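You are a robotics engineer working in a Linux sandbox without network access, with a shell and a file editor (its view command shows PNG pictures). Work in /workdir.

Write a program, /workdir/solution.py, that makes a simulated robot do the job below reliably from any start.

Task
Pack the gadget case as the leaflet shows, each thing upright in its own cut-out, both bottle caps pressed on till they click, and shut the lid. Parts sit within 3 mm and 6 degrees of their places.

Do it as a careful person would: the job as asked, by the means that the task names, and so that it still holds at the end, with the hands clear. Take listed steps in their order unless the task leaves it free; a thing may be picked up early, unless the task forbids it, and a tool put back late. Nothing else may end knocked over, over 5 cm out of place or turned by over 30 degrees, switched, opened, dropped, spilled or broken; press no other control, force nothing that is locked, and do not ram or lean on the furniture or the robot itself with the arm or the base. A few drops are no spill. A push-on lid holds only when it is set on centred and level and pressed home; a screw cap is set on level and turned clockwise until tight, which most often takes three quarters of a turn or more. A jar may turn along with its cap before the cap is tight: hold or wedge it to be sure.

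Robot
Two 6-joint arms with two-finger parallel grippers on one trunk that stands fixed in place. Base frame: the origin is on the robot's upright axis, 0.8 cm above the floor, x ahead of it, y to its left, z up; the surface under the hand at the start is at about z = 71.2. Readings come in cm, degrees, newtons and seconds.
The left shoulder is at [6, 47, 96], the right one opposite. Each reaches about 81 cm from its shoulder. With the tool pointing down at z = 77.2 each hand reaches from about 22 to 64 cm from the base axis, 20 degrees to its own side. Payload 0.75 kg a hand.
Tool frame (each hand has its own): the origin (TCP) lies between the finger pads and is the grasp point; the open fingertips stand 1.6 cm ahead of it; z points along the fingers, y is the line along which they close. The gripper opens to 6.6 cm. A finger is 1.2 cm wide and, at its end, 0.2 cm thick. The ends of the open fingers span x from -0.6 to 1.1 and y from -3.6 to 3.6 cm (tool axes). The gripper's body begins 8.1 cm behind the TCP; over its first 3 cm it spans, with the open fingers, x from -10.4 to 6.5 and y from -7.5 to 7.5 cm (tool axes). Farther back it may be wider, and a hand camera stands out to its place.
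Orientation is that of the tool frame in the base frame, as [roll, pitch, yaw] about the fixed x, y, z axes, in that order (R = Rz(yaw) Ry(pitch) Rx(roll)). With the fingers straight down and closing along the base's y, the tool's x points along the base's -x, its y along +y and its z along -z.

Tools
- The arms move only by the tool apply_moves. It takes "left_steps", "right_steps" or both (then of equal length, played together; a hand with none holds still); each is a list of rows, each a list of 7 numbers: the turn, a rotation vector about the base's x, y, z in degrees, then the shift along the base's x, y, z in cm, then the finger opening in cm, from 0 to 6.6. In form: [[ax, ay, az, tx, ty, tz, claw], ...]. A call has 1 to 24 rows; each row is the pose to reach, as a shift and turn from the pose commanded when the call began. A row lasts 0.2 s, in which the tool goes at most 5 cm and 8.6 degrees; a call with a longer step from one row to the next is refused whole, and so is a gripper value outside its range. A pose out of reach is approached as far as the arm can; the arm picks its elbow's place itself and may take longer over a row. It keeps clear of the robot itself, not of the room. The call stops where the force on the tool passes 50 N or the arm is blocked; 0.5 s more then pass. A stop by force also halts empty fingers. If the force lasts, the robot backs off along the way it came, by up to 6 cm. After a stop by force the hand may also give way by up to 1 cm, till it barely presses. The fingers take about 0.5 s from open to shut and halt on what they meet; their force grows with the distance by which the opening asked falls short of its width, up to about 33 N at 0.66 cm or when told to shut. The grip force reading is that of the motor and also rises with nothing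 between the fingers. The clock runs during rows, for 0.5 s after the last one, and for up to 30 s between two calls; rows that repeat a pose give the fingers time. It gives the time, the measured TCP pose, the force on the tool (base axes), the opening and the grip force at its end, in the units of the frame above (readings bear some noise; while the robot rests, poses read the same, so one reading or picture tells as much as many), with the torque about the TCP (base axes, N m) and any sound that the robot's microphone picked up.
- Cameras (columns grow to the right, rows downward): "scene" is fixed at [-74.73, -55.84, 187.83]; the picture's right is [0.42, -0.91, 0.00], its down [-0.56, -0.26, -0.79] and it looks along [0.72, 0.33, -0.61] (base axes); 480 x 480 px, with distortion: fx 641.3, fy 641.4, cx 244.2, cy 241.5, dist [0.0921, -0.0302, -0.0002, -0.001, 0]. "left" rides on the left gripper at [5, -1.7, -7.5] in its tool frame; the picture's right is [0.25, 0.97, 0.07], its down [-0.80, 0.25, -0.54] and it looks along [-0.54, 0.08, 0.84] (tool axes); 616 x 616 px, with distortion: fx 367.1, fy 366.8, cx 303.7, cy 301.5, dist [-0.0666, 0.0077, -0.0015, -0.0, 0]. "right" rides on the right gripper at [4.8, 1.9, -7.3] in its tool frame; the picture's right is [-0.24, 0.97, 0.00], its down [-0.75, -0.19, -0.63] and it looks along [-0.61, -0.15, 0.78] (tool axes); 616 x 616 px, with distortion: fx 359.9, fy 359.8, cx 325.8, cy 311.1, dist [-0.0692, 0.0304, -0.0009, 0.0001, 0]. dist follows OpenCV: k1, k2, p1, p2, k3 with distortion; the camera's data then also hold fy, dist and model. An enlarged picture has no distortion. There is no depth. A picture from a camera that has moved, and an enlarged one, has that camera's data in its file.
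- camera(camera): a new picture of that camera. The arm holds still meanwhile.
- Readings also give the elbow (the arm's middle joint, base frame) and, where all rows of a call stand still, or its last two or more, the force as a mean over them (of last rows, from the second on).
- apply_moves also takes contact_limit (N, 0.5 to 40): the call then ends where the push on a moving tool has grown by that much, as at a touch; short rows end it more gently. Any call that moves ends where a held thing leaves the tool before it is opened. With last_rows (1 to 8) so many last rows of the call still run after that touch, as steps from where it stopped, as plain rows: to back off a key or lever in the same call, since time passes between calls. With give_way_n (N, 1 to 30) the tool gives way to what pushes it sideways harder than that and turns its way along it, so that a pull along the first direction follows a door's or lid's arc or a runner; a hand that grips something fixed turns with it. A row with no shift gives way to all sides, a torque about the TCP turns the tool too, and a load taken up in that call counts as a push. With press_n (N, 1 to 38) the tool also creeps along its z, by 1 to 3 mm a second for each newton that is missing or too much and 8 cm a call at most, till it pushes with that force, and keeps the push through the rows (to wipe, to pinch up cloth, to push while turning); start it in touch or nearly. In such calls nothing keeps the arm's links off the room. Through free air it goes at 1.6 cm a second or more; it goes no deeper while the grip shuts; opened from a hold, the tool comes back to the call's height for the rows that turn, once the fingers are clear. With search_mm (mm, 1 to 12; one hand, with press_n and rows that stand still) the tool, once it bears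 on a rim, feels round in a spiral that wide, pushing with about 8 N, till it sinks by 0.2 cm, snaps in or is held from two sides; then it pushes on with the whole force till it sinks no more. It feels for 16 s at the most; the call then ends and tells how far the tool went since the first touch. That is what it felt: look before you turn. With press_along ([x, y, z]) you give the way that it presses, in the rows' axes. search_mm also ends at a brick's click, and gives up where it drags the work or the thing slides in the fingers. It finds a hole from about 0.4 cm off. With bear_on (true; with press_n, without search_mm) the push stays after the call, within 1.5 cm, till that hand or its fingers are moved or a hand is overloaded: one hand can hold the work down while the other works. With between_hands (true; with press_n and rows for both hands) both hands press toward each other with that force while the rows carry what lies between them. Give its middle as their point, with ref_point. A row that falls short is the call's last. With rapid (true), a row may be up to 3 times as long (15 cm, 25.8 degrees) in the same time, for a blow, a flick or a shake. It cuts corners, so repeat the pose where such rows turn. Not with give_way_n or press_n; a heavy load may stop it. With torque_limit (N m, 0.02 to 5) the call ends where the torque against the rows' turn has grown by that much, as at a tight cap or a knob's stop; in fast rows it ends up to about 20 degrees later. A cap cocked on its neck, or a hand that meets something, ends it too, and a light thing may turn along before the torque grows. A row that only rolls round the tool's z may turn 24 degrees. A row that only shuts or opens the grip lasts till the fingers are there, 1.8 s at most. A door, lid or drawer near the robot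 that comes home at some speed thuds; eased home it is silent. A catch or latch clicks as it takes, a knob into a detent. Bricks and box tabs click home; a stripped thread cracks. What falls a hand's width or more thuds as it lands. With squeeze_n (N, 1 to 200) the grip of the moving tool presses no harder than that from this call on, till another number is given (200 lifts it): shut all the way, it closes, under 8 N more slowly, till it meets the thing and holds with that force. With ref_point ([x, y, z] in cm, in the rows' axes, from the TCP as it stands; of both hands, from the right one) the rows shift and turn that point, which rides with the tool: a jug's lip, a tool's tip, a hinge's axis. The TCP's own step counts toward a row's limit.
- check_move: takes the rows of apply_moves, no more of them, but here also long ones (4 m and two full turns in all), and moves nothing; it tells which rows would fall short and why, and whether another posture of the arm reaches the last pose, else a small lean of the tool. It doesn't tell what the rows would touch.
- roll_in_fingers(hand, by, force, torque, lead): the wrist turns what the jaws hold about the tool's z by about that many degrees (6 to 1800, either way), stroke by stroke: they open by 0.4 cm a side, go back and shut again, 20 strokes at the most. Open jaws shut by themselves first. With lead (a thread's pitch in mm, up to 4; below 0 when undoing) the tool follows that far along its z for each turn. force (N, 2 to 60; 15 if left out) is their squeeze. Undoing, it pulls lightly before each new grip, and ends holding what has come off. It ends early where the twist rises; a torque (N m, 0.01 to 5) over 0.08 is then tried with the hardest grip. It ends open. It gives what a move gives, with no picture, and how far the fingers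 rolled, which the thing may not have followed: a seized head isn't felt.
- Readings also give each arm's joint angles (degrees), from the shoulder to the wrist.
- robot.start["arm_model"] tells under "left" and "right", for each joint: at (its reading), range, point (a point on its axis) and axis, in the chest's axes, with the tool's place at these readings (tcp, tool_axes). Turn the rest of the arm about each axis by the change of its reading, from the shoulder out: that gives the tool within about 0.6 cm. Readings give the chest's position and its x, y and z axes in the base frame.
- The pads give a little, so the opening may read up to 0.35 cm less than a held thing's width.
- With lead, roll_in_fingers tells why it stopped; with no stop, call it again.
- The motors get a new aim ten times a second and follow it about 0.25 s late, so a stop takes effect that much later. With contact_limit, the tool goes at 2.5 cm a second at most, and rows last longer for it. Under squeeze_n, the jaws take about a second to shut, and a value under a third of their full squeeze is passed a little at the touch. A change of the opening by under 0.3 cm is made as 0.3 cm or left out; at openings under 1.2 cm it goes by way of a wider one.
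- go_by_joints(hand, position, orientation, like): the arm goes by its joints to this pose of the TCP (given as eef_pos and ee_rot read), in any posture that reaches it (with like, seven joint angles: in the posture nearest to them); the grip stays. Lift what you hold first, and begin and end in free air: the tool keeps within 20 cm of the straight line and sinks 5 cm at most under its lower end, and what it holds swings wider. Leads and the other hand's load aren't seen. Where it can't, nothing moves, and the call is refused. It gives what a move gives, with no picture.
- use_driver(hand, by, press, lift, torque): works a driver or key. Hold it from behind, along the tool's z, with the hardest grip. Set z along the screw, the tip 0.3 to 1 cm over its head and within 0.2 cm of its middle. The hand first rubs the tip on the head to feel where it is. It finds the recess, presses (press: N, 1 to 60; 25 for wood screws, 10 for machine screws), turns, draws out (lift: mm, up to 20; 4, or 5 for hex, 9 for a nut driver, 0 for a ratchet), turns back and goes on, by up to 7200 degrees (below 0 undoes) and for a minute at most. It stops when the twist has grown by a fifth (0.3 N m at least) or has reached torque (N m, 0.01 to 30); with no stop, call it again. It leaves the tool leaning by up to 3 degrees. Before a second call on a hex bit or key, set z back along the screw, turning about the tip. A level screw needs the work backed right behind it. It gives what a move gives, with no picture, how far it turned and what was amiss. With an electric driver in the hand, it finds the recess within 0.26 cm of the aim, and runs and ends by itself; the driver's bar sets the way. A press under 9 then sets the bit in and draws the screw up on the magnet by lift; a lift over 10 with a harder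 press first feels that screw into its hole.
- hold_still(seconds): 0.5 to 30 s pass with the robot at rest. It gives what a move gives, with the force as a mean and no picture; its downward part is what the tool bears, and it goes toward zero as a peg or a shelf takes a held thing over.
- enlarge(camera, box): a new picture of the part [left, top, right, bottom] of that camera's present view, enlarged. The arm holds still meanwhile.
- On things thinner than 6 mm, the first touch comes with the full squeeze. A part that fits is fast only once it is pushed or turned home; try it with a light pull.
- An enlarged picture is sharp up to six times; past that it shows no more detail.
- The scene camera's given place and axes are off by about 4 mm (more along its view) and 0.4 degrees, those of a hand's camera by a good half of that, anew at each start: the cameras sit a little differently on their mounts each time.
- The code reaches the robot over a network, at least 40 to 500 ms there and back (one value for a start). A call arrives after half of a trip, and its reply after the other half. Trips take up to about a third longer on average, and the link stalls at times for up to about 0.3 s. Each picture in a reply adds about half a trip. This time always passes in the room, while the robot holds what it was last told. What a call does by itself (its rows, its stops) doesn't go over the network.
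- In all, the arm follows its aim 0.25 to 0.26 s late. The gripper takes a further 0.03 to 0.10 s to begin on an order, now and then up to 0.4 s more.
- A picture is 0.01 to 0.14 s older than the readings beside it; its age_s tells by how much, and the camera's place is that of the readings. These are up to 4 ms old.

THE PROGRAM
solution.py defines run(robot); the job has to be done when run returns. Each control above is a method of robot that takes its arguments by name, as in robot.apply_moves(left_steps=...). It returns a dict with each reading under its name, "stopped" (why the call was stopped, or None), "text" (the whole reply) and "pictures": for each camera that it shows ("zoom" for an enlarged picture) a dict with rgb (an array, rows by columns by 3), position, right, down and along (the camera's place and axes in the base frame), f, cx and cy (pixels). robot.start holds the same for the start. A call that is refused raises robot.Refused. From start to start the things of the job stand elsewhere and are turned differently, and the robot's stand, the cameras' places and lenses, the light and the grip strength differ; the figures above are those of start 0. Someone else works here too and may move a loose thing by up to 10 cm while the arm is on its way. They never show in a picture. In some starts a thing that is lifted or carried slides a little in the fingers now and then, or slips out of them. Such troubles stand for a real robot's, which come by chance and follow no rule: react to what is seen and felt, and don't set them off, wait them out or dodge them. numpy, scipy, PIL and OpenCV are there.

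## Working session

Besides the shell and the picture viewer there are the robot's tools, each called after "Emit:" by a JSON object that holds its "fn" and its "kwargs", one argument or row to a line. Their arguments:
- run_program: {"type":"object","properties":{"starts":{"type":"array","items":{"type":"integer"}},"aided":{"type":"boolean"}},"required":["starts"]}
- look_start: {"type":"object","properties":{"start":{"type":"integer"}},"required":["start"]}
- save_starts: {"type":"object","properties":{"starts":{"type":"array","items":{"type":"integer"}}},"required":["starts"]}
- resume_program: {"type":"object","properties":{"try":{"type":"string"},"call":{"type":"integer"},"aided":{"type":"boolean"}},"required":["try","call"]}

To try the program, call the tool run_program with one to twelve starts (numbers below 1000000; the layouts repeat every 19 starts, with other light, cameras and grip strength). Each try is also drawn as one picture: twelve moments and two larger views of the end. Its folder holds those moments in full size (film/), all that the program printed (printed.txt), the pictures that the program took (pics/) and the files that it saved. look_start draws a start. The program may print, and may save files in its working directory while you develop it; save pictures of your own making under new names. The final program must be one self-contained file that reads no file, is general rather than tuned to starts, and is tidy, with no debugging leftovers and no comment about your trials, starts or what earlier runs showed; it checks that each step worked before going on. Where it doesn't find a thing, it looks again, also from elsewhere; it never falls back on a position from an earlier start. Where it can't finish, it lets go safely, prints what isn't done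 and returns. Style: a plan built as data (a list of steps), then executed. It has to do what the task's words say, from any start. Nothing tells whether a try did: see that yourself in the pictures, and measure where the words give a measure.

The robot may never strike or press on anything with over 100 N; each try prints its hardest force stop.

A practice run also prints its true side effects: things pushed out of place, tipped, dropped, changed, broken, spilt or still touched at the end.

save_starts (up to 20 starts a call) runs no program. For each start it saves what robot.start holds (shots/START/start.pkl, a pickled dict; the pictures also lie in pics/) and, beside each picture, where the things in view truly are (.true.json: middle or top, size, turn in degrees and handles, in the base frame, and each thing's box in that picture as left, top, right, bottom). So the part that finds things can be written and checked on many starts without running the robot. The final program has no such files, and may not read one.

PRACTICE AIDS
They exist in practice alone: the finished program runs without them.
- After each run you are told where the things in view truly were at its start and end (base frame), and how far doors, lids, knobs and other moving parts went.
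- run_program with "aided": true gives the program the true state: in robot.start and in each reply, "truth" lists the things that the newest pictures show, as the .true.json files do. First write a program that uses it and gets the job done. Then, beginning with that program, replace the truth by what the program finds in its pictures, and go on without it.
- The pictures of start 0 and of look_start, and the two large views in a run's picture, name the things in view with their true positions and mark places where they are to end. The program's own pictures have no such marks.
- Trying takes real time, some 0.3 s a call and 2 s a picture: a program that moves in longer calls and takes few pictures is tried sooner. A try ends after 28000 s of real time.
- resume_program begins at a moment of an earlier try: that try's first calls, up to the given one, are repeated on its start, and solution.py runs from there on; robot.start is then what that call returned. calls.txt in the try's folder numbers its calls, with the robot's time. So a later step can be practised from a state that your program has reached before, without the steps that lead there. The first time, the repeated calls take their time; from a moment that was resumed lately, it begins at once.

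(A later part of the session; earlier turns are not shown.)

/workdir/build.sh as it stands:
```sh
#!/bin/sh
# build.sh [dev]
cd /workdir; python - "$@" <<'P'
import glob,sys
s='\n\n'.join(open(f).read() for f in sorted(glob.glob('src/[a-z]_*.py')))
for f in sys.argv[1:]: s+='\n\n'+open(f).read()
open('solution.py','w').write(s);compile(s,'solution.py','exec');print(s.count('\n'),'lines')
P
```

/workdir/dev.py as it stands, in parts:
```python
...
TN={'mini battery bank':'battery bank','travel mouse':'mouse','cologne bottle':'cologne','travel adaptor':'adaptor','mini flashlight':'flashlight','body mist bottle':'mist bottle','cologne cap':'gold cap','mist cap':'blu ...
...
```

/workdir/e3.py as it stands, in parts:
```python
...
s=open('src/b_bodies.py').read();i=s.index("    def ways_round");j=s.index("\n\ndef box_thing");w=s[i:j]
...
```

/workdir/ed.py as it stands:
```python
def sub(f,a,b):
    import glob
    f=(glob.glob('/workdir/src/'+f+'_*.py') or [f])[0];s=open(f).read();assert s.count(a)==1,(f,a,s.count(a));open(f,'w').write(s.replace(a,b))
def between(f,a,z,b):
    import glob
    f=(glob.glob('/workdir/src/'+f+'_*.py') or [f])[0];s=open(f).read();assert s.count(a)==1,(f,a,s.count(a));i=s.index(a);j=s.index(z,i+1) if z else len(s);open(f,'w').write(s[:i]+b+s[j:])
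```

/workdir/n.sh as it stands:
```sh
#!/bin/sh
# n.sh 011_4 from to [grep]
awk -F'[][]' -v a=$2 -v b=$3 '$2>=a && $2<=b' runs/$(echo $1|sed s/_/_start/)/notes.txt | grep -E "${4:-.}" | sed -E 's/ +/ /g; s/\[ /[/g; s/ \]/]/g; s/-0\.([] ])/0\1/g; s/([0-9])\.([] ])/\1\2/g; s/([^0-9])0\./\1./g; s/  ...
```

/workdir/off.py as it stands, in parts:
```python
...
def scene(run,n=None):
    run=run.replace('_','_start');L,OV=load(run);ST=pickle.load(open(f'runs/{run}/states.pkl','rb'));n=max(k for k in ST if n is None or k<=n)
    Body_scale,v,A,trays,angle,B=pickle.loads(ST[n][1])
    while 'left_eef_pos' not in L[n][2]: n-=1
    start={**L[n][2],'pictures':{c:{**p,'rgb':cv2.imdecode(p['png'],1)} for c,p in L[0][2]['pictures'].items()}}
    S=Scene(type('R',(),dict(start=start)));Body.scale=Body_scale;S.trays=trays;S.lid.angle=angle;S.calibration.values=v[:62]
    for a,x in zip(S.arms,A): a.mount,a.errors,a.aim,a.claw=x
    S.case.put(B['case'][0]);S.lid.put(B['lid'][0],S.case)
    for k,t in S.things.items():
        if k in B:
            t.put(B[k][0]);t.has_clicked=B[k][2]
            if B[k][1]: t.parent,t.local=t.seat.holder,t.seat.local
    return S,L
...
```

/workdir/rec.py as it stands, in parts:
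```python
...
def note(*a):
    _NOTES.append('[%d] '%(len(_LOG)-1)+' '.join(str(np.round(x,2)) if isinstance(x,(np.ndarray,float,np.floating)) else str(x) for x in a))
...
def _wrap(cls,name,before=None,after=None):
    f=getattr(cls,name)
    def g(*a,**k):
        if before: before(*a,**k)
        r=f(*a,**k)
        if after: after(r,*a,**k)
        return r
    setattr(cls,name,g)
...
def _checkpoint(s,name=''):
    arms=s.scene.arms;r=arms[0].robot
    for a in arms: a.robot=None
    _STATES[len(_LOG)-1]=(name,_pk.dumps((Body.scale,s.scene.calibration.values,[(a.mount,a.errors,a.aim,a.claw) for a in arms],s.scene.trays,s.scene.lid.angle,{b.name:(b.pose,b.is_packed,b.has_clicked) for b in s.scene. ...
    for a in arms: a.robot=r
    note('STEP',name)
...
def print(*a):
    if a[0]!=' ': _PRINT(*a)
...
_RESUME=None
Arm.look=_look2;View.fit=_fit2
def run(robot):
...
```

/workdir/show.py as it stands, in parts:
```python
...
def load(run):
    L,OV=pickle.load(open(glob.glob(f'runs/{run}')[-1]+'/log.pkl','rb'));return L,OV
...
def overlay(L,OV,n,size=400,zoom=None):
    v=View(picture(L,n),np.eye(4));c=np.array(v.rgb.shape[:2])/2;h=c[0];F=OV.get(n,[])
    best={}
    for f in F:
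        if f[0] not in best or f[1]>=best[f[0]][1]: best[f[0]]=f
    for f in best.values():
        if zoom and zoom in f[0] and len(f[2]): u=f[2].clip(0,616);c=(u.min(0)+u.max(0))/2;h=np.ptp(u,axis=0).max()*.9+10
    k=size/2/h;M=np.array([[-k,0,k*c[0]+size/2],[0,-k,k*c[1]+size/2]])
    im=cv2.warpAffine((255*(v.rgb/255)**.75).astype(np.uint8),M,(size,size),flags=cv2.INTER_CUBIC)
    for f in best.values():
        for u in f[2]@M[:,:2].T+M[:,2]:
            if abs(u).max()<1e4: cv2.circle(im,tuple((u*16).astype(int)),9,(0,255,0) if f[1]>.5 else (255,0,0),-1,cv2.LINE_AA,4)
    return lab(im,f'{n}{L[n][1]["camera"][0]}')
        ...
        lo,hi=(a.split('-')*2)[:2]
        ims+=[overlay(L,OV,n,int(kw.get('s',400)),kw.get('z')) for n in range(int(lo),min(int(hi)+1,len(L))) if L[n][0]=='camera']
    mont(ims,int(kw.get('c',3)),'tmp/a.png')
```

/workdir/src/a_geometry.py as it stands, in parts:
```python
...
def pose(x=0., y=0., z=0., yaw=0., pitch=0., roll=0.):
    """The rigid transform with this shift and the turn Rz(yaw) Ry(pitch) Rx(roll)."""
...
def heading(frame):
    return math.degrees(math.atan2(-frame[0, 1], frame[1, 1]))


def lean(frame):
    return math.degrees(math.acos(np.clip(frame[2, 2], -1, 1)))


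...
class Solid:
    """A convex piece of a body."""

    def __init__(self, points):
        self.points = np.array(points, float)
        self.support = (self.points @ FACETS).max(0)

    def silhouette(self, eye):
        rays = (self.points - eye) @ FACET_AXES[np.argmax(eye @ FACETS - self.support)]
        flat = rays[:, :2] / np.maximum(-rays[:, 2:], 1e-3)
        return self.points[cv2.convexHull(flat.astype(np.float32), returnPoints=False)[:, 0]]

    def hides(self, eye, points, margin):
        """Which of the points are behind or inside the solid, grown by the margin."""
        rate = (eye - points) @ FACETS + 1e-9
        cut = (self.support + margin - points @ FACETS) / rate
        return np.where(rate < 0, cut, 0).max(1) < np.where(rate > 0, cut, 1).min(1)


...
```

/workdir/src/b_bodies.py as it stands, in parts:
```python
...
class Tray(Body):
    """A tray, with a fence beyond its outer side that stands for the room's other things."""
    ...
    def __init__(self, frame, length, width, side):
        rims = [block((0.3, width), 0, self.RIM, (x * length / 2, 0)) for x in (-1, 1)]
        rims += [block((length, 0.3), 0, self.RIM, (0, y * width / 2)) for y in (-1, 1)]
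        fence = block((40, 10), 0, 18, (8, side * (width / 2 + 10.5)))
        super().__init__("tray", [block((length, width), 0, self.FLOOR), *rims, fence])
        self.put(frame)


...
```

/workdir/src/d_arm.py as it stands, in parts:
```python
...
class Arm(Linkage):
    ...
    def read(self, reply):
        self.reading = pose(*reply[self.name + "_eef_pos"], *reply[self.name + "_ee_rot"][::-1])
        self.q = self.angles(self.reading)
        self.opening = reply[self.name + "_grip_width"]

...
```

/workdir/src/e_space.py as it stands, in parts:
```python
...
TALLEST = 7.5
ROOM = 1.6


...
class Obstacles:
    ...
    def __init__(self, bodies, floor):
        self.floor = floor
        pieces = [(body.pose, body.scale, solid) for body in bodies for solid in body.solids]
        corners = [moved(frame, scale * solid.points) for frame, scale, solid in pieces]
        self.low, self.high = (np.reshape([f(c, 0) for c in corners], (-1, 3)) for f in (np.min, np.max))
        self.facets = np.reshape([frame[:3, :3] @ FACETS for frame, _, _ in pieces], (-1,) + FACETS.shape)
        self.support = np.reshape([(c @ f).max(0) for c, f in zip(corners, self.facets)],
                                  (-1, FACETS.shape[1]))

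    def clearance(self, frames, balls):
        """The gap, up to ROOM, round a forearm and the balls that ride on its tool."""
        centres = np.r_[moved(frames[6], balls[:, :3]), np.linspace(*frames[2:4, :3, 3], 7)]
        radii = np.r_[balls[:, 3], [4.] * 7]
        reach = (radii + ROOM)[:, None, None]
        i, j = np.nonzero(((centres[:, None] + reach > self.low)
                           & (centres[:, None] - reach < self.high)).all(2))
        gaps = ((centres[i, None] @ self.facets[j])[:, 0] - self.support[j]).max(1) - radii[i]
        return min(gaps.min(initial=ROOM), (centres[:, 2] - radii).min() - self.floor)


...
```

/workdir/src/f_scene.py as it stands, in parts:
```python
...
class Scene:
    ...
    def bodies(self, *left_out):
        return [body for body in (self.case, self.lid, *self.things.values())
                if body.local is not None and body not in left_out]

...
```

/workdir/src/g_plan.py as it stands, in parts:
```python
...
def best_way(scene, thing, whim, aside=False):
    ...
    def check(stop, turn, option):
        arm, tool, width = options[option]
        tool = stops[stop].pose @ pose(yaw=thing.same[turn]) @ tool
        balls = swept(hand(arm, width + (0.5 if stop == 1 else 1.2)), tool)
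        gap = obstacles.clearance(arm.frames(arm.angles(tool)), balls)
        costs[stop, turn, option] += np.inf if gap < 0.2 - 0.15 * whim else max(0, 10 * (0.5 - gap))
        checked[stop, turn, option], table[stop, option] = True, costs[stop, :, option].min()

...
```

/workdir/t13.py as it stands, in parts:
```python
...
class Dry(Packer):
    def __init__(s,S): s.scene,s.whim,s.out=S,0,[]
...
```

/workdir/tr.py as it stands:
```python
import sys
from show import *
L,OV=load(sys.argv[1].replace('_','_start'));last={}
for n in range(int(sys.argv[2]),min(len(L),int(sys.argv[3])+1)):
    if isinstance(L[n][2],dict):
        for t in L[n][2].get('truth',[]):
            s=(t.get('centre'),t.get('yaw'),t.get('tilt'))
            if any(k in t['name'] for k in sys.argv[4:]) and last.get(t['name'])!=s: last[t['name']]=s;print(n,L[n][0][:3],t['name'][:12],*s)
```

```bash
cd /workdir && python - <<'E'
from ed import *
sub('a','''    """A convex piece of a body."""

''','''    """A convex piece of a body. Going into it counts in full, or less if it is only supposed."""

    certainty = 1.

''')
sub('b','''        super().__init__("tray", [''','''        fence.certainty = 0.05
        super().__init__("tray", [''')
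sub('e','''        self.facets = np.reshape(''','''        self.certainty = np.array([solid.certainty for _, _, solid in pieces])
        self.facets = np.reshape(''')
sub('e','''        return min(gaps.min(initial=ROOM)''','''        gaps = np.maximum(gaps, TIGHT + self.certainty[j] * (gaps - TIGHT))
        return min(gaps.min(initial=ROOM)''')
sub('e','ROOM = 1.6\n','ROOM, TIGHT = 1.6, 0.2\n')
sub('g','gap < 0.2 - 0.15 * whim','gap < TIGHT - 0.15 * whim')
sub('rec.py',"s.scene.trays,s.scene.lid.angle,{b.name:(b.pose,b.is_packed,b.has_clicked) for b in s.scene.bodies()})))","[(t.pose,*np.ptp(t.solids[0].points,axis=0)[:2],np.sign(t.solids[-1].points[0,1])) for t in s.scene.trays],s.scene.lid.angle,{b.name:(b.pose,b.is_packed,b.has_clicked) for b in s.scene.bodies()})))")
sub('rec.py',"S.calibration.values=v[:62]","S.calibration.values=v[:62];S.trays=[Tray(*t) for t in S.trays]")
sub('rec.py',"Arm.look=_look2;","_wrap(Arm,'zoom',after=lambda v,*a:setattr(v,'n',len(_LOG)-1))\n_wrap(Scene,'examine',before=lambda s,t:note('EXAMINE',t.name,t.pose[:3,3]),after=lambda r,s,t:note('EXAMINED',t.local is not None and (t.pose[:3,3].round(2),round(lean(t.pose)),round(heading(t.pose)),t.is_packed),t.votes))\n_wrap(Scene,'search',before=lambda s,t:note('SEARCH',t.name))\nArm.look=_look2;")
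sub('off.py',"S.trays=trays;","S.trays=[Tray(*t) for t in trays];")
sub('show.py',"if L[n][0]=='camera']","if L[n][0] in('camera','enlarge') and isinstance(L[n][2],dict)]")
sub('show.py',"f[2].clip(0,616)","f[2].clip(0,len(v.rgb))")
E
(python t13.py "[0,19,21,23,25,27,29,31,33,35,37]" > tmp/o1.txt 2>&1 &
python t13.py "range(20,40,2)" > tmp/o2.txt 2>&1; wait); cut -c1-260 tmp/o1.txt tmp/o2.txt
```

```text
0 [51.  6.] 40s 27 fla:L25t mis:L5t ear:L20t ear:L15t mis:L5c mis:R45 ear:L15
19 [51.  6.] 22s 19 mis:R45
21 [46.  5.] 27s 21 
23 [47.  4.] 15s 20 blu:L40
25 [50.  3.] 18s 20 
27 [52. -7.] 13s 22 lip:L40
29 [46. -8.] 12s 20 
31 [49. -2.] 21s 20 
33 [43.  1.] 9s 18 
35 [45.  5.] 16s 19 
37 [46. 12.] 19s 21 blu:R45
20 [43.  2.] 14s 19 
22 [ 41. -10.] 10s 19 
24 [46.  1.] 17s 22 
26 [46.  7.] 9s 20 
28 [46.  6.] 5s 18 
30 [49. 10.] 14s 20 
32 [47.  0.] 4s 18 
34 [48.  1.] 23s 23 
36 [46.  4.] 16s 20 
38 [51.  6.] 19s 21 mis:R45
```

```bash
cd /workdir; ./build.sh rec.py
```

```text
2139 lines
```

Emit:
{"fn": "run_program", "kwargs": {
  "starts": [27,28,29,30,31,33],
  "aided": true
}}

```text
start 27: the program ran to its end; ended at 1051 s after 397 calls; force stops 0; side effects: pack cologne cap is still touched; picture: runs/023_start27/film.png
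truly, at the start (base frame, cm): gadget case middle [51.8, -7.1, 75.0], turned -89.0 degrees; foam insert middle [61.0, -37.7, 74.9], turned 104.0 degrees; mini battery bank middle [45.1, -31.2, 74.2], turned 6.0 degrees; folding charger middle [40.1, 15.9, 74.3], turned 99.0 degrees; fast charger middle [45.8, 31.5, 74.3], turned -42.0 degrees; travel mouse middle [57.0, 34.8, 74.4], turned -123.0 degrees; cologne bottle middle [58.0, 22.0, 76.1], turned 130.0 degrees; lip balm middle [52.3, -42.7, 76.2], turned -42.0 degrees; travel adaptor middle [49.4, -38.1, 75.5], turned -88.0 degrees; mini flashlight middle [39.4, 31.0, 76.3], turned 6.0 degrees; body mist bottle middle [50.7, 23.8, 76.0], turned 9.0 degrees; earbud case middle [59.2, 14.2, 74.2], turned -68.0 degrees; card reader middle [42.8, -41.2, 74.0], turned -117.0 degrees; cable reel middle [40.4, 21.5, 74.1], turned 38.0 degrees; mint tin middle [50.2, 13.0, 74.0], turned 118.0 degrees; cologne cap middle [45.9, -45.6, 73.9], turned -80.0 degrees
truly, at the end (base frame, cm): gadget case middle [51.9, -6.9, 75.0], turned -89.0 degrees; foam insert middle [61.0, -37.7, 74.9], turned 104.0 degrees; mini battery bank middle [47.8, 1.2, 74.4], turned -89.0 degrees; folding charger middle [47.9, -4.3, 74.5], turned -89.0 degrees; fast charger middle [47.9, -9.2, 74.5], turned -89.0 degrees; travel mouse middle [48.0, -14.9, 74.6], turned -89.0 degrees; cologne bottle middle [56.5, 2.6, 76.3], turned 73.0 degrees; lip balm middle [56.7, -2.1, 76.4], turned 109.0 degrees; travel adaptor middle [56.8, -6.6, 75.7], turned -89.0 degrees; mini flashlight middle [56.8, -11.3, 76.4], turned 27.0 degrees; body mist bottle middle [57.0, -16.0, 76.2], turned -88.0 degrees; earbud case middle [59.2, 14.2, 74.2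], turned -68.0 degrees; card reader middle [42.8, -41.2, 74.0], turned -117.0 degrees; cable reel middle [40.4, 21.5, 74.1], turned 38.0 degrees; mint tin middle [50.2, 13.0, 74.0], turned 118.0 degrees; cologne cap middle [56.5, 2.7, 79.1], turned -112.0 degrees
Stopped because row 1 steps farther than a row can; nothing moved. Not done:

calls 398 pics 106 real 1022 cpu 116 mem 425

start 28: the program ran to its end; ended at 1774 s after 655 calls; force stops 0; side effects: none; picture: runs/023_start28/film.png
truly, at the start (base frame, cm): gadget case middle [46.5, 5.9, 75.2], turned -77.0 degrees; foam insert middle [63.7, -20.3, 75.1], turned 111.0 degrees; mini battery bank middle [43.7, -16.7, 74.3], turned -75.0 degrees; folding charger middle [34.6, 28.7, 74.4], turned 109.0 degrees; fast charger middle [40.1, 46.1, 74.4], turned 48.0 degrees; travel mouse middle [51.0, 46.5, 74.5], turned -94.0 degrees; cologne bottle middle [52.0, 38.7, 76.3], turned -27.0 degrees; lip balm middle [58.0, -26.0, 76.4], turned 142.0 degrees; travel adaptor middle [34.3, 45.0, 75.7], turned -51.0 degrees; mini flashlight middle [53.7, -25.1, 76.5], turned -98.0 degrees; body mist bottle middle [42.6, 38.6, 76.2], turned -169.0 degrees; earbud case middle [54.0, 27.9, 74.3], turned 1.0 degrees; card reader middle [45.5, -25.0, 74.1], turned 70.0 degrees; cable reel middle [33.9, 34.9, 74.2], turned 149.0 degrees; mint tin middle [45.2, 26.3, 74.1], turned 107.0 degrees; cologne cap middle [50.1, -34.2, 73.9], turned -72.0 degrees
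truly, at the end (base frame, cm): gadget case middle [43.0, 10.2, 75.2], turned -84.0 degrees; cologne bottle middle [47.2, 20.6, 76.5], turned 84.0 degrees; pocket zip middle [51.0, -51.4, 82.8], slid to 0.0 (shut 0.0, open 31.0); beige goods tray middle [43.6, 37.1, 73.2], turned -84.0 degrees; gadget case lid middle [43.1, 10.2, 81.0], turned to 2.6 degrees (shut 0.0, open 105.0); mobile phone middle [62.5, -53.4, 81.4], turned -79.0 degrees; carry handle middle [49.8, -65.3, 74.4], turned to -0.0 degrees (shut 0.0, open 85.0)
truly, parts that move: pocket zip slides from 0 (shut) to 310 (open) mm: 0 at the start, 0 to 0 on the way, 0 at the end; gadget case lid turns from 0 (shut) to 105 (open) degrees: 2.6 at the start, 2.6 to 2.6 on the way, 2.6 at the end; carry handle turns from 0 (shut) to 85 (open) degrees: -0 at the start, -0 to -0 on the way, -0 at the end
Stopped because the case is not to be seen. Not done:
135 the mouse is not where it was | 198 the case had to be found again | 200 the adaptor lies another way than it seemed | 209 the cologne slipped out of the fingers | 572 the case is not to be seen | 580 the case is not to be seen | 588 the case is not to be seen | 596 the case is not to be seen | 604 the case is not to be seen | 612 the case is not to be seen | 620 the case is not to be seen | 628 the case is not to be seen | 636 the case is not to be seen | 644 the case is not to be seen | 652 the case is not to be seen | 652 the case is not to be seen
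calls 656 pics 199 real 1876 cpu 466 mem 493

start 29: the program ran to its end; ended at 2111 s after 650 calls; force stops 0; side effects: none; picture: runs/023_start29/film.png
truly, at the start (base frame, cm): gadget case middle [46.1, -8.2, 74.7], turned -94.0 degrees; foam insert middle [59.0, -38.3, 74.7], turned -85.0 degrees; mini battery bank middle [41.9, -32.0, 73.9], turned -33.0 degrees; folding charger middle [43.2, 12.2, 74.0], turned -70.0 degrees; fast charger middle [46.4, 30.5, 74.0], turned 17.0 degrees; travel mouse middle [55.7, 33.1, 74.1], turned 92.0 degrees; cologne bottle middle [55.6, 27.6, 75.9], turned -111.0 degrees; lip balm middle [49.7, -45.1, 75.9], turned -37.0 degrees; travel adaptor middle [50.1, -38.0, 75.3], turned 127.0 degrees; mini flashlight middle [37.2, 28.8, 76.0], turned -179.0 degrees; body mist bottle middle [48.6, 23.8, 75.7], turned 113.0 degrees; earbud case middle [59.1, 16.0, 73.9], turned -166.0 degrees; card reader middle [43.3, -38.3, 73.8], turned -76.0 degrees; cable reel middle [40.6, 20.8, 73.9], turned -141.0 degrees; mint tin middle [51.8, 14.4, 73.8], turned -140.0 degrees; cologne cap middle [44.2, -42.4, 73.6], turned 47.0 degrees
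truly, at the end (base frame, cm): gadget case middle [44.9, -8.9, 74.7], turned -98.0 degrees; foam insert middle [41.0, -8.4, 77.8], turned -98.0 degrees; lip balm middle [50.3, -4.9, 76.0], turned 130.0 degrees; travel adaptor middle [49.6, -9.4, 75.4], turned 82.0 degrees; mini flashlight middle [49.0, -14.0, 76.1], turned -136.0 degrees; earbud case middle [42.3, 0.0, 77.4], turned -98.0 degrees; card reader middle [41.4, -4.9, 77.3], turned -98.0 degrees; cable reel middle [40.3, -12.8, 77.4], turned -102.0 degrees; mint tin middle [39.6, -17.9, 77.3], turned -98.0 degrees; near headboard cupboard flap middle [47.4, 55.2, 97.8], turned to -0.0 degrees (shut 0.0, open 90.0); lens cloth middle [35.4, 66.8, 114.5], its own corners [[26.3, 72.6, 114.8], [29.6, 58.2, 114.5], [44.0, 61.2, 114.8], [40.7, 75.6, 114.5]], 100% lying open; pocket zip middle [49.0, -65.9, 82.5], slid to 0.0 (shut 0.0, open 31.0); cream goods tray middle [51.6, -38.8, 73.0], turned -80.0 degrees; beige goods tray middle [49.1, 24.1, 73.0], turned -75.0 degrees
truly, parts that move: near headboard cupboard flap turns from 0 (shut) to 90 (open) degrees: -0 at the start, -0 to -0 on the way, -0 at the end; pocket zip slides from 0 (shut) to 310 (open) mm: 0 at the start, 0 to 0 on the way, 0 at the end
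Stopped because the case is not to be seen. Not done:
485 the cable reel is not where it was | 548 the case is not to be seen | 557 the case is not to be seen | 566 the case is not to be seen | 575 the case is not to be seen | 584 the case is not to be seen | 593 the case is not to be seen | 602 the case is not to be seen | 611 the case is not to be seen | 620 the case is not to be seen | 629 the case is not to be seen | 647 the case is not to be seen | 647 the case is not to be seen
calls 651 pics 191 real 2091 cpu 499 mem 469

start 30: the program ran to its end; ended at 1243 s after 521 calls; force stops 0; side effects: none; picture: runs/023_start30/film.png
truly, at the start (base frame, cm): gadget case middle [48.6, 9.9, 75.1], turned -79.0 degrees; foam insert middle [62.0, -18.3, 75.1], turned 100.0 degrees; mini battery bank middle [43.0, -13.3, 74.3], turned 100.0 degrees; folding charger middle [34.9, 29.0, 74.4], turned -43.0 degrees; fast charger middle [38.1, 45.8, 74.4], turned -163.0 degrees; travel mouse middle [51.0, 49.1, 74.5], turned 140.0 degrees; cologne bottle middle [50.8, 40.7, 76.2], turned 131.0 degrees; lip balm middle [55.0, -25.5, 76.3], turned -136.0 degrees; travel adaptor middle [50.8, -21.8, 75.6], turned -128.0 degrees; mini flashlight middle [31.2, 44.1, 76.4], turned -168.0 degrees; body mist bottle middle [42.3, 39.2, 76.1], turned -27.0 degrees; earbud case middle [52.7, 32.0, 74.3], turned 100.0 degrees; card reader middle [44.3, -21.7, 74.1], turned 156.0 degrees; cable reel middle [31.1, 39.2, 74.2], turned -160.0 degrees; mint tin middle [44.4, 30.9, 74.1], turned -173.0 degrees; cologne cap middle [43.0, -28.2, 74.0], turned -176.0 degrees
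truly, at the end (base frame, cm): gadget case middle [48.6, 10.5, 75.1], turned -80.0 degrees; near headboard cupboard flap middle [36.5, 70.1, 98.2], turned to -0.0 degrees (shut 0.0, open 90.0); beige goods tray middle [42.5, 38.5, 73.3], turned -79.0 degrees; pocket zip middle [55.9, -49.5, 82.9], slid to 0.0 (shut 0.0, open 31.0); lens cloth middle [22.8, 79.8, 114.8], its own corners [[13.0, 84.1, 115.1], [18.4, 70.4, 114.8], [32.2, 75.5, 115.1], [26.8, 89.2, 114.8]], 100% lying open; phone stand arm middle [38.9, 78.9, 116.5], turned to -0.0 degrees (shut 0.0, open 70.0); folding phone stand middle [38.7, 80.1, 115.5], turned -79.0 degrees
truly, parts that move: near headboard cupboard flap turns from 0 (shut) to 90 (open) degrees: -0 at the start, -0 to -0 on the way, -0 at the end; pocket zip slides from 0 (shut) to 310 (open) mm: 0 at the start, 0 to 0 on the way, 0 at the end; phone stand arm turns from 0 (shut) to 70 (open) degrees: -0 at the start, -0 to -0 on the way, -0 at the end
356 the case had to be found again
calls 522 pics 141 real 1191 cpu 132 mem 445

start 31: the program ran to its end; ended at 1291 s after 544 calls; force stops 0; side effects: none; picture: runs/023_start31/film.png
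truly, at the start (base frame, cm): gadget case middle [48.8, -1.5, 75.0], turned -90.0 degrees; foam insert middle [54.6, -31.7, 74.9], turned 78.0 degrees; mini battery bank middle [39.0, -21.6, 74.2], turned 30.0 degrees; folding charger middle [38.5, 21.6, 74.3], turned 177.0 degrees; fast charger middle [48.3, 39.7, 74.3], turned 14.0 degrees; travel mouse middle [58.8, 38.9, 74.4], turned -12.0 degrees; cologne bottle middle [58.5, 27.7, 76.1], turned -4.0 degrees; lip balm middle [43.1, -38.2, 76.2], turned -154.0 degrees; travel adaptor middle [45.3, -27.4, 75.5], turned -77.0 degrees; mini flashlight middle [36.7, 39.5, 76.3], turned 52.0 degrees; body mist bottle middle [49.7, 31.8, 76.0], turned 60.0 degrees; earbud case middle [54.8, 19.7, 74.2], turned 82.0 degrees; card reader middle [34.0, -31.3, 74.0], turned -30.0 degrees; cable reel middle [37.2, 31.5, 74.1], turned 119.0 degrees; mint tin middle [46.4, 21.2, 74.0], turned -157.0 degrees; cologne cap middle [36.9, -34.8, 73.8], turned -166.0 degrees
truly, at the end (base frame, cm): gadget case middle [48.4, -1.4, 75.0], turned -90.0 degrees; foam insert middle [54.6, -31.7, 74.9], turned 78.0 degrees; mini battery bank middle [44.4, 7.2, 74.3], turned -91.0 degrees; folding charger middle [44.4, 1.4, 74.4], turned -90.0 degrees; fast charger middle [44.4, -3.7, 74.4], turned -90.0 degrees; travel mouse middle [44.3, -9.5, 74.5], turned -90.0 degrees; cologne bottle middle [39.1, 26.0, 74.4], turned 117.0 degrees; lip balm middle [53.4, 3.4, 76.4], turned 172.0 degrees; travel adaptor middle [53.5, -1.1, 75.7], turned -91.0 degrees; mini flashlight middle [53.4, -6.1, 76.5], turned -4.0 degrees; body mist bottle middle [53.3, -11.0, 76.2], turned 90.0 degrees; earbud case middle [47.8, 39.8, 74.2],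 turned -62.0 degrees; card reader middle [34.0, -31.3, 74.0], turned -30.0 degrees; cable reel middle [36.8, 31.8, 74.1], turned 119.0 degrees; mint tin middle [59.8, 39.3, 74.0], turned 118.0 degrees; cologne cap middle [36.6, 24.7, 74.4], turned -63.0 degrees
Stopped because no arm can take the gold cap to its place. Not done:
242 the case had to be found again | 392 the gold cap is not where it was | 434 the fingers did not close on the gold cap | 442 the fingers did not close on the gold cap | 450 the fingers did not close on the gold cap | 458 the fingers did not close on the gold cap | 466 the fingers did not close on the gold cap | 474 the fingers did not close on the gold cap | 482 the fingers did not close on the gold cap | 489 the gold cap is not where it was | 541 no arm can take the gold cap to its place | 541 no arm can take the gold cap to its place | 541 no arm can take the gold cap to its place
calls 545 pics 155 real 1216 cpu 149 mem 512

start 33: the program ran to its end; ended at 1740 s after 565 calls; force stops 0; side effects: none; picture: runs/023_start33/film.png
truly, at the start (base frame, cm): gadget case middle [42.8, 0.6, 75.1], turned -78.0 degrees; foam insert middle [52.7, -28.9, 75.1], turned 93.0 degrees; mini battery bank middle [38.3, -20.5, 74.3], turned -45.0 degrees; folding charger middle [34.8, 23.0, 74.4], turned -67.0 degrees; fast charger middle [44.3, 38.5, 74.4], turned 81.0 degrees; travel mouse middle [53.4, 40.7, 74.5], turned -134.0 degrees; cologne bottle middle [56.5, 29.0, 76.3], turned 28.0 degrees; lip balm middle [39.9, -35.3, 76.3], turned -110.0 degrees; travel adaptor middle [40.6, -29.7, 75.6], turned -85.0 degrees; mini flashlight middle [33.4, 41.7, 76.4], turned 132.0 degrees; body mist bottle middle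 [43.9, 33.3, 76.1], turned 121.0 degrees; earbud case middle [55.6, 21.3, 74.3], turned -91.0 degrees; card reader middle [32.0, -28.2, 74.1], turned 132.0 degrees; cable reel middle [35.5, 30.2, 74.2], turned -52.0 degrees; mint tin middle [45.3, 22.2, 74.1], turned -96.0 degrees; cologne cap middle [32.3, -36.8, 74.0], turned -179.0 degrees
truly, at the end (base frame, cm): gadget case middle [38.7, 3.7, 75.1], turned -97.0 degrees; pocket zip middle [34.1, -58.1, 82.9], slid to 0.0 (shut 0.0, open 31.0); near headboard cupboard flap middle [48.1, 62.3, 98.1], turned to -0.0 degrees (shut 0.0, open 90.0); mobile phone middle [45.0, -62.2, 81.5], turned -90.0 degrees; lens cloth middle [37.6, 75.3, 114.8], its own corners [[29.3, 82.2, 115.1], [30.8, 67.5, 114.8], [45.5, 68.7, 115.1], [44.0, 83.3, 114.8]], 100% lying open; cream goods tray middle [44.6, -30.5, 73.3], turned -90.0 degrees; beige goods tray middle [45.3, 31.7, 73.3], turned -92.0 degrees; phone stand arm middle [52.8, 70.0, 116.6], turned to -0.0 degrees (shut 0.0, open 70.0); folding phone stand middle [53.0, 71.3, 115.5], turned -95.0 degrees; carry handle middle [30.2, -71.5, 74.5], turned to -0.0 degrees (shut 0.0, open 85.0)
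truly, parts that move: gadget case lid turns from 0 (shut) to 105 (open) degrees: 105 at the start, 105 to 105 on the way, 105 at the end; pocket zip slides from 0 (shut) to 310 (open) mm: 0 at the start, 0 to 0 on the way, 0 at the end; near headboard cupboard flap turns from 0 (shut) to 90 (open) degrees: -0 at the start, -0 to -0 on the way, -0 at the end; phone stand arm turns from 0 (shut) to 70 (open) degrees: -0 at the start, -0 to -0 on the way, -0 at the end; carry handle turns from 0 (shut) to 85 (open) degrees: -0 at the start, -0 to -0 on the way, -0 at the end
Stopped because the case is not to be seen. Not done:
159 the folding charger stays 0.9 cm too high | 277 the flashlight stays 2.0 cm too high | 280 the flashlight has slid in the fingers | 482 the case is not to be seen | 490 the case is not to be seen | 498 the case is not to be seen | 506 the case is not to be seen | 514 the case is not to be seen | 522 the case is not to be seen | 530 the case is not to be seen | 538 the case is not to be seen | 546 the case is not to be seen | 554 the case is not to be seen | 562 the case is not to be seen | 562 the case is not to be seen
calls 566 pics 173 real 1896 cpu 486 mem 461
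```

```bash
cd /workdir; ./n.sh 023_27 380 400 | cut -c1-170
```

```text
[380] gl l [-.02 .24 .07] [1 .1 -.1] F [12 -11 34] w .0 push 45
[381] gl l [-.09 .41 .11] [1.2 .4 -.2] F [9 -10 30] w .0 push 51
[382] pa l [-.36 .26 -1.48] [1 1.2 .1] F [10 -10 -1] w .0
[383] case m.65 s38 [-.02 -.02 .1] [-.1 -.1 -.3]
[383] case m.67 s38 [-.01 -.02 .15] [-.1 -.2 -.3]
[383] gold cap m.75 s10 [-.04 -.09 .05] [-.2 0 0]
[383] gold cap m.59 s10 [-.22 -.39 .97] [3 3.1 2.8]
[383] PRESS gold cap
[384] pa l [.1 .09 -.05] [.2 -.2 .2] F [10 -9 -3] w .0
[385] case m.67 s36 [.01 .02 .11] [-.1 -.1 -.1]
[385] case m.68 s36 [.01 .02 .16] [-.1 -.1 -.1]
[386] pa l [.1 0 .07] [.1 -.3 .2] F [2 -2 3] w .0
[387] gl l [.03 .01 .24] [0 -.2 0] F [-9 7 6] w .0 push 3
[388] gl l [.08 -.03 .22] [.1 -.1 0] F [-10 8 6] w .0 push 9
[389] gl l [.07 .01 .2] [-.1 -.1 0] F [7 -6 11] w .0 push 15
[390] gl l [-.01 .2 .12] [.5 -.1 0] F [-3 4 16] w .0 push 21
[391] gl l [-.05 .12 .06] [.4 0 0] F [0 1 20] w .0 push 27
[392] gl l [-.04 .17 .08] [.8 .1 -.2] F [-4 2 23] w .0 push 33
[393] gl l [-.06 .24 .08] [.9 .2 -.2] F [12 -11 28] w .0 push 39
[394] gl l [-.07 .3 .08] [.9 .2 -.2] F [13 -12 32] w .0 push 45
[395] gl l [-.12 .34 .07] [.9 .4 0] F [-3 3 42] w .0 push 51
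[396] REFUSED apply_moves row 1 steps farther than a row can; nothing moved
[396] STEP let_go
[396] STEP let_go
[396] STEP let_go
[397] REFUSED apply_moves row 1 steps farther than a row can; nothing moved
```

```bash
cd /workdir && ./n.sh 023_31 366 394 | cut -c1-150; python tr.py 023_31 360 400 cologne
```

```text
[366] pa r [.06 .02 .02] [.1 -.2 -.1] F [4 2 2] w 2.81
[367] pa l [.1 -.12 .04] [-.3 -.1 .1] F [-5 4 -2] w 3.26
[368] pa l [.14 .06 .03] [-.1 -.2 0] F [-7 10 1] w 3.26
[369] gold cap m.70 s8 [-.08 .05 -.05] [0 .1 0]
[369] gold cap m.68 s8 [-.04 0 -.14] [-.1 -.6 -1.5]
[370] pa l [.11 0 .17] [-.2 -.1 .1] F [2 -2 3] w 3.26
[371] gold cap m.74 s8 [-.02 -.01 -.01] [0 0 0]
[371] gold cap m.74 s8 [-.01 -.01 -.03] [.4 .1 .6]
[372] pa l [.1 .03 -.02] [-.2 .1 .1] F [0 1 3] w 3.26
[373] grip .0 -> 2.02 28.1
[373] PUT gold cap cologne [0 0 5.28] -60 depth 1.22
[374] pa l [-.01 -.06 -.18] [-.1 .1 -.1] F [0 0 -5] w 2.02
[375] pa l [-.05 -.24 -.06] [-.1 -.2 0] F [3 -2 1] w 2.02
[376] gold cap m.91 s7 [.09 -.02 .01] [.5 -.4 0]
[376] gold cap m.91 s7 [.1 -.03 .01] [.5 -.6 0]
[376] case m.65 s30 [-.17 .2 -.1] [.2 .1 -.1]
[376] case m.65 s30 [-.16 .19 -.09] [.1 -.1 -.1]
[377] pa l [-.07 -.12 -.11] [-.1 -.2 -.1] F [1 -2 2] w 2.02
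[378] gold cap m.73 s7 [.1 -.03 0] [.4 -.5 0]
[378] gold cap m.57 s12 [-.75 .46 -.57] [6.6 -27.5 1.1]
[378] case m.69 s27 [.07 -.07 -.02] [-.1 -.1 -.1]
[378] case m.69 s27 [.07 -.07 -.04] [0 -.1 -.1]
[379] REPLY None ['heard: snap']
[379] gl l [.03 -.11 -.02] [-.3 -.3 0] F [6 -7 7] w 2.02 push 3
[380] grip 2.82 -> 2.81 .1
[381] pa l [.01 -.02 -.12] [.2 .1 .2] F [1 -1 -4] w 2.81
[381] PRESS gold cap
[382] pa l [.17 -.03 .48] [-.3 -.3 .3] F [1 -1 -3] w .0
[383] pa l [-.01 .16 -.2] [.4 .2 .1] F [3 -2 2] w .0
[384] case m.57 s44 [0 -.01 -.07] [.1 0 .1]
[384] case m.57 s44 [0 -.01 -.08] [.1 0 .1]
[385] pa l [-.02 .08 .02] [.2 .2 0] F [0 1 2] w .0
[386] gl l [.09 .05 .15] [.1 -.1 .1] F [6 -4 9] w .0 push 3
[387] gl l [.02 .13 .12] [.1 -.2 .1] F [-4 4 9] w .0 push 8
[388] gl l [-.01 .1 .12] [.2 .2 0] F [-9 8 9] w .0 push 14
[389] pa l [-.16 .03 -.12] [.1 .5 -.1] F [1 0 -4] w .0
[389] PICK gold cap left [53.94 8.06 78.56] w 2.12 tool z [.12 -.12 -.98] x [-.7 .7 -.17]
[390] pa l [-.3 .12 -.83] [.5 .8 .1] F [-10 8 0] w 3.4
[391] pa l [-.1 .02 -.01] [-.1 0 0] F [9 -6 -2] w 3.4
[392] gold cap m.72 s8 [-.04 -.02 -.02] [0 .1 0]
[392] gold cap m.76 s11 [-.15 .11 .14] [.9 3.4 .4]
[392] TROUBLE the gold cap is not where it was
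[392] SEARCH gold cap
[393] pa l [.02 .2 -.14] [0 -.1 -.1] F [0 0 -4] w 6.6
360 cam cologne bott [53.5, 8.2, 76.3] -65.0 0
360 cam cologne cap [43.1, 0.7, 77.0] 136.0 0
361 app cologne cap [43.1, 0.8, 76.5] 136.0 0
362 app cologne cap [43.1, 0.7, 76.5] 136.0 0
363 app cologne cap [43.1, 0.8, 76.5] 136.0 0
373 app cologne cap [43.3, 0.8, 76.5] 137.0 0
374 app cologne cap [43.2, 0.7, 82.7] 137.0 0
375 app cologne cap [53.6, 7.8, 82.8] 136.0 1
377 app cologne cap [53.3, 8.1, 81.0] 136.0 0
379 app cologne bott [53.5, 8.1, 76.3] -65.0 0
379 app cologne cap [53.5, 8.1, 79.1] 136.0 0
380 app cologne bott [53.4, 8.1, 76.3] -64.0 0
380 app cologne cap [53.4, 8.1, 79.2] 136.0 0
386 app cologne bott [53.5, 8.0, 76.3] -65.0 1
386 app cologne cap [53.5, 8.0, 79.2] 136.0 1
387 app cologne bott [53.5, 8.1, 76.3] -65.0 0
387 app cologne cap [53.5, 8.1, 79.1] 136.0 0
388 app cologne cap [53.5, 8.0, 79.2] 136.0 0
389 app cologne cap [53.5, 8.1, 79.2] 136.0 0
```

```bash
cd /workdir && ./n.sh 023_27 358 380 | cut -c1-150; python tr.py 023_27 358 400 cologne; grep -h -B1 -A0 snap runs/023_*/notes.txt | grep -c snap; for r in 27 28 29 30 31 33; do echo $r $(grep -E "snap|click|PUT .* cap (col|mist)|PRESS" runs/023_start$r/notes.txt | sed -E 's/REPLY None//; s/\[0\..*//' | tr '\n' ' '); done
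```

```text
[358] pa r [.08 .04 .08] [.3 0 0] F [-9 -4 1] w 1.96
[359] pa r [.11 .03 .11] [0 -.1 -.1] F [-9 -10 2] w 1.96
[360] gold cap m.86 s7 [.09 .05 .05] [-.1 -.6 .2]
[360] gold cap m.86 s7 [.11 .06 .04] [.1 -.7 .2]
[360] case m.49 s20 [-.09 -.13 .02] [0 0 -.2]
[360] case m.55 s20 [-.18 -.11 .04] [.1 -.1 -.6]
[361] pa r [.03 .14 .15] [.2 -.1 .1] F [1 1 2] w 1.96
[362] gold cap m.83 s7 [.1 .06 .04] [.1 -.4 .1]
[362] gold cap m.81 s7 [.12 .07 .03] [.2 -.5 .1]
[362] case m.72 s23 [.05 -.05 0] [0 -.2 .2]
[362] case m.72 s23 [.09 -.06 0] [0 -.1 .4]
[363] gl r [.04 .04 .22] [.3 0 -.2] F [-3 -2 4] w 1.96 push 3
[364] grip 2.76 -> 2.76 .0
[365] pa r [.12 -.06 -.11] [-.1 -.2 -.2] F [1 0 -4] w 2.76
[366] case m.52 s17 [0 .04 0] [.2 0 -.2]
[366] case m.53 s16 [-.06 .06 .02] [.1 0 -.5]
[366] gold cap m.76 s12 [.07 .07 .02] [0 -.1 0]
[366] gold cap m.63 s12 [.03 .03 .13] [1.4 -1.1 -.4]
[366] STEP press_home
[366] PRESS gold cap
[367] pa r [.16 -.07 .05] [-.1 -.3 -.2] F [8 4 1] w 2.76
[368] pa r [.21 .03 .06] [-.1 -.2 .1] F [5 2 2] w 2.76
[369] pa l [.02 .09 -.14] [0 .1 .1] F [-8 4 -2] w .0
[370] pa l [.04 -.08 -.03] [0 .1 -.3] F [-12 10 0] w .0
[371] case m.52 s36 [.12 .19 .05] [.1 -.1 .5]
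[371] case m.57 s35 [.14 .2 .11] [-.1 -.2 .9]
[372] pa l [.07 -.05 .03] [-.1 -.2 .1] F [2 -2 3] w .0
[373] gl l [.14 -.07 .27] [-.2 -.3 0] F [4 -2 6] w .0 push 3
[374] gl l [.06 .04 .21] [.1 -.2 0] F [3 -2 10] w .0 push 9
[375] gl l [-.01 .1 .15] [.3 -.1 0] F [-2 2 12] w .0 push 15
[376] gl l [.03 .11 .09] [.6 .1 -.1] F [-7 6 15] w .0 push 21
[377] gl l [-.11 .32 .1] [.8 .4 0] F [6 -5 15] w .0 push 27
[378] gl l [-.04 .21 .04] [.7 0 -.1] F [2 -2 26] w .0 push 33
[379] gl l [-.03 .18 .07] [.8 .1 -.1] F [-12 12 29] w .0 push 39
[380] gl l [-.02 .24 .07] [1 .1 -.1] F [12 -11 34] w .0 push 45
358 app cologne bott [56.5, 2.5, 76.3] 77.0 0
358 app cologne cap [59.3, -19.1, 85.7] -90.0 13
359 app cologne cap [56.6, 2.7, 83.0] -110.0 1
361 app cologne cap [56.4, 2.6, 81.2] -111.0 1
363 app cologne bott [56.5, 2.5, 76.3] 75.0 1
363 app cologne cap [56.4, 2.4, 79.2] -111.0 0
364 app cologne bott [56.5, 2.5, 76.3] 75.0 0
364 app cologne cap [56.5, 2.5, 79.2] -113.0 0
373 app cologne bott [56.7, 2.4, 76.3] 75.0 1
373 app cologne cap [56.7, 2.4, 79.2] -113.0 1
374 app cologne bott [56.6, 2.5, 76.3] 75.0 0
374 app cologne cap [56.7, 2.5, 79.2] -113.0 2
375 app cologne cap [56.6, 2.5, 79.2] -113.0 6
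376 app cologne cap [56.6, 2.5, 79.1] -113.0 6
377 app cologne bott [56.6, 2.6, 76.3] 75.0 2
377 app cologne cap [56.5, 2.7, 79.1] -113.0 8
378 app cologne bott [56.6, 2.5, 76.3] 75.0 1
378 app cologne cap [56.6, 2.6, 79.1] -113.0 7
379 app cologne cap [56.6, 2.6, 79.1] -113.0 6
380 app cologne cap [56.6, 2.6, 79.1] -113.0 7
381 app cologne bott [56.6, 2.6, 76.3] 75.0 3
381 app cologne cap [56.5, 2.8, 79.1] -114.0 8
382 app cologne bott [56.6, 2.5, 76.3] 73.0 0
382 app cologne cap [56.6, 2.5, 79.2] -111.0 0
387 app cologne cap [56.6, 2.5, 79.2] -111.0 1
388 app cologne cap [56.7, 2.5, 79.2] -111.0 1
389 app cologne cap [56.7, 2.5, 79.2] -112.0 2
390 app cologne bott [56.6, 2.5, 76.3] 73.0 1
390 app cologne cap [56.6, 2.6, 79.1] -112.0 7
391 app cologne cap [56.6, 2.5, 79.1] -112.0 6
392 app cologne cap [56.6, 2.6, 79.1] -112.0 6
393 app cologne cap [56.5, 2.6, 79.1] -112.0 7
394 app cologne bott [56.6, 2.6, 76.3] 73.0 2
394 app cologne cap [56.5, 2.7, 79.1] -112.0 7
395 app cologne bott [56.5, 2.6, 76.3] 73.0 2
11
27 [327] PUT blue cap mist bottle [337] PRESS blue cap [348] ['heard: snap'] [356] PUT gold cap cologne [366] PRESS gold cap [383] PRESS gold cap
28 [341] PUT blue cap mist bottle [351] PRESS blue cap [366] PRESS blue cap [380] PRESS blue cap [392] ['heard: snap'] [418] PUT gold cap cologne [427] PRESS gold cap [437] ['heard: snap']
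29 [331] PUT blue cap mist bottle [341] PRESS blue cap [353] ['heard: snap'] [363] PUT gold cap cologne [373] PRESS gold cap [387] ['heard: snap'] [632] PRESS lid [637] ['heard: click']
30 [290] PUT blue cap mist bottle [300] PRESS blue cap [309] ['heard: snap'] [337] PUT gold cap cologne [347] PRESS gold cap [356] PRESS gold cap [364] ['heard: snap'] [510] PRESS lid [515] ['heard: click']
31 [331] PUT blue cap mist bottle [340] PRESS blue cap [348] ['heard: snap'] [373] PUT gold cap cologne [379] ['heard: snap'] [381] PRESS gold cap
33 [315] PUT blue cap mist bottle [325] PRESS blue cap [336] ['heard: snap'] [343] PUT gold cap cologne [353] PRESS gold cap [366] ['heard: snap']
```

```bash
cd /workdir && cat > t26.py <<'E'
# cap presses: tool pose vs cap truth
import sys,re
from show import *
for run in sys.argv[1:]:
    d=run.replace('_','_start');L,OV=load(d);N=open(f'runs/{d}/notes.txt').read().split('\n');name=None
    for l in N:
        m=re.match(r'\[(\d+)\] (PRESS|PUT|PICK) (\w+ ?\w*)',l)
        if m: name=m[3] if 'cap' in m[3] and m[2]!='PICK' and (m[2]=='PRESS' or 'cologne' in l or 'mist' in l) else None;first=True;kind=m[2]
        m=re.match(r'\[(\d+)\] +gl (\w).*F \[(.*)\].* push (\d+)',l)
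        if m and name:
            n=int(m[1]);R=L[n][2];h={'l':'left','r':'right'}[m[2]];T={TN.get(t['name'],t['name']):t for t in R.get('truth',[])};P=pose(*R[h+'_eef_pos'],*R[h+'_ee_rot'][::-1])
            if first: print('\n',run,n,kind,name[:4],h[0],'tilt',round(180-lean(P)),end=': ');first=False
            print('%s/%s/%s'%(m[4],m[3].split()[-1].rstrip('.'),T.get(name,{}).get('tilt')),end=' ')
        if name and 'snap' in l: print('SNAP',end=' ')
E
python t26.py 023_27 023_28 023_29 023_30 023_31 023_33 021_26 021_24 011_13
```

```text
 023_27 334 PUT blue r tilt 6: 3/7/None 
 023_27 342 PRESS blue r tilt 8: 3/5/None 9/6/None 15/10/None 21/14/None 27/14/None 33/24/None SNAP 39/29/None 
 023_27 363 PUT gold r tilt 40: 3/4/0 
 023_27 373 PRESS gold l tilt 24: 3/6/1 9/10/2 15/12/6 21/15/6 27/15/8 33/26/7 39/29/6 45/34/7 51/30/8 
 023_27 387 PRESS gold l tilt 24: 3/6/1 9/6/1 15/11/2 21/16/7 27/20/6 33/23/6 39/28/7 45/32/7 51/42/7 
 023_28 348 PUT blue r tilt 19: 3/7/None 
 023_28 356 PRESS blue r tilt 19: 3/-0/None 9/3/None 15/11/None 21/12/None 27/14/None 33/16/None 39/20/None 45/20/None 51/24/None 
 023_28 370 PRESS blue r tilt 15: 3/0/None 9/4/None 15/10/None 21/13/None 27/13/None 33/16/None 39/18/None 45/22/None 51/23/None 
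 023_28 384 PRESS blue r tilt 15: 3/3/None 9/5/None 15/8/None 21/10/None 27/12/None 33/16/None 39/19/None 45/20/None SNAP 51/24/None 
 023_28 424 PUT gold l tilt 6: 3/6/0 
 023_28 432 PRESS gold l tilt 4: 3/4/0 9/6/0 15/14/0 21/14/0 27/19/0 SNAP 33/25/0 
 023_29 338 PUT blue r tilt 6: 3/6/None 
 023_29 347 PRESS blue r tilt 1: 3/7/None 9/8/None 15/11/None 21/15/None 27/23/None 33/24/None SNAP 39/30/None 
 023_29 370 PUT gold r tilt 25: 3/5/0 
 023_29 380 PRESS gold l tilt 17: 3/4/0 9/6/1 15/11/5 21/14/6 27/19/6 33/25/6 39/29/6 SNAP 45/39/2 
 023_30 297 PUT blue r tilt 31: 3/4/None 
 023_30 307 PRESS blue l tilt 23: 3/7/None 9/6/None SNAP 15/11/None 
 023_30 344 PUT gold l tilt 7: 3/4/0 
 023_30 362 PRESS gold l tilt 2: 3/9/0 9/11/0 SNAP 15/10/0 
 023_31 337 PUT blue r tilt 11: 3/6/None 
 023_31 345 PRESS blue r tilt 5: 3/5/None 9/8/None 15/12/None SNAP 21/15/None SNAP 
 023_31 379 PUT gold l tilt 11: 3/7/0 
 023_31 386 PRESS gold l tilt 8: 3/9/1 8/9/0 14/9/0 
 023_33 322 PUT blue r tilt 4: 3/5/1 
 023_33 331 PRESS blue r tilt 4: 3/9/1 9/8/1 15/12/2 21/13/2 27/20/3 SNAP 33/24/2 
 023_33 350 PUT gold r tilt 35: 3/4/1 
 023_33 361 PRESS gold l tilt 5: 3/8/1 9/12/1 15/13/0 21/16/0 27/22/0 SNAP 33/26/0 SNAP SNAP SNAP SNAP SNAP 
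```

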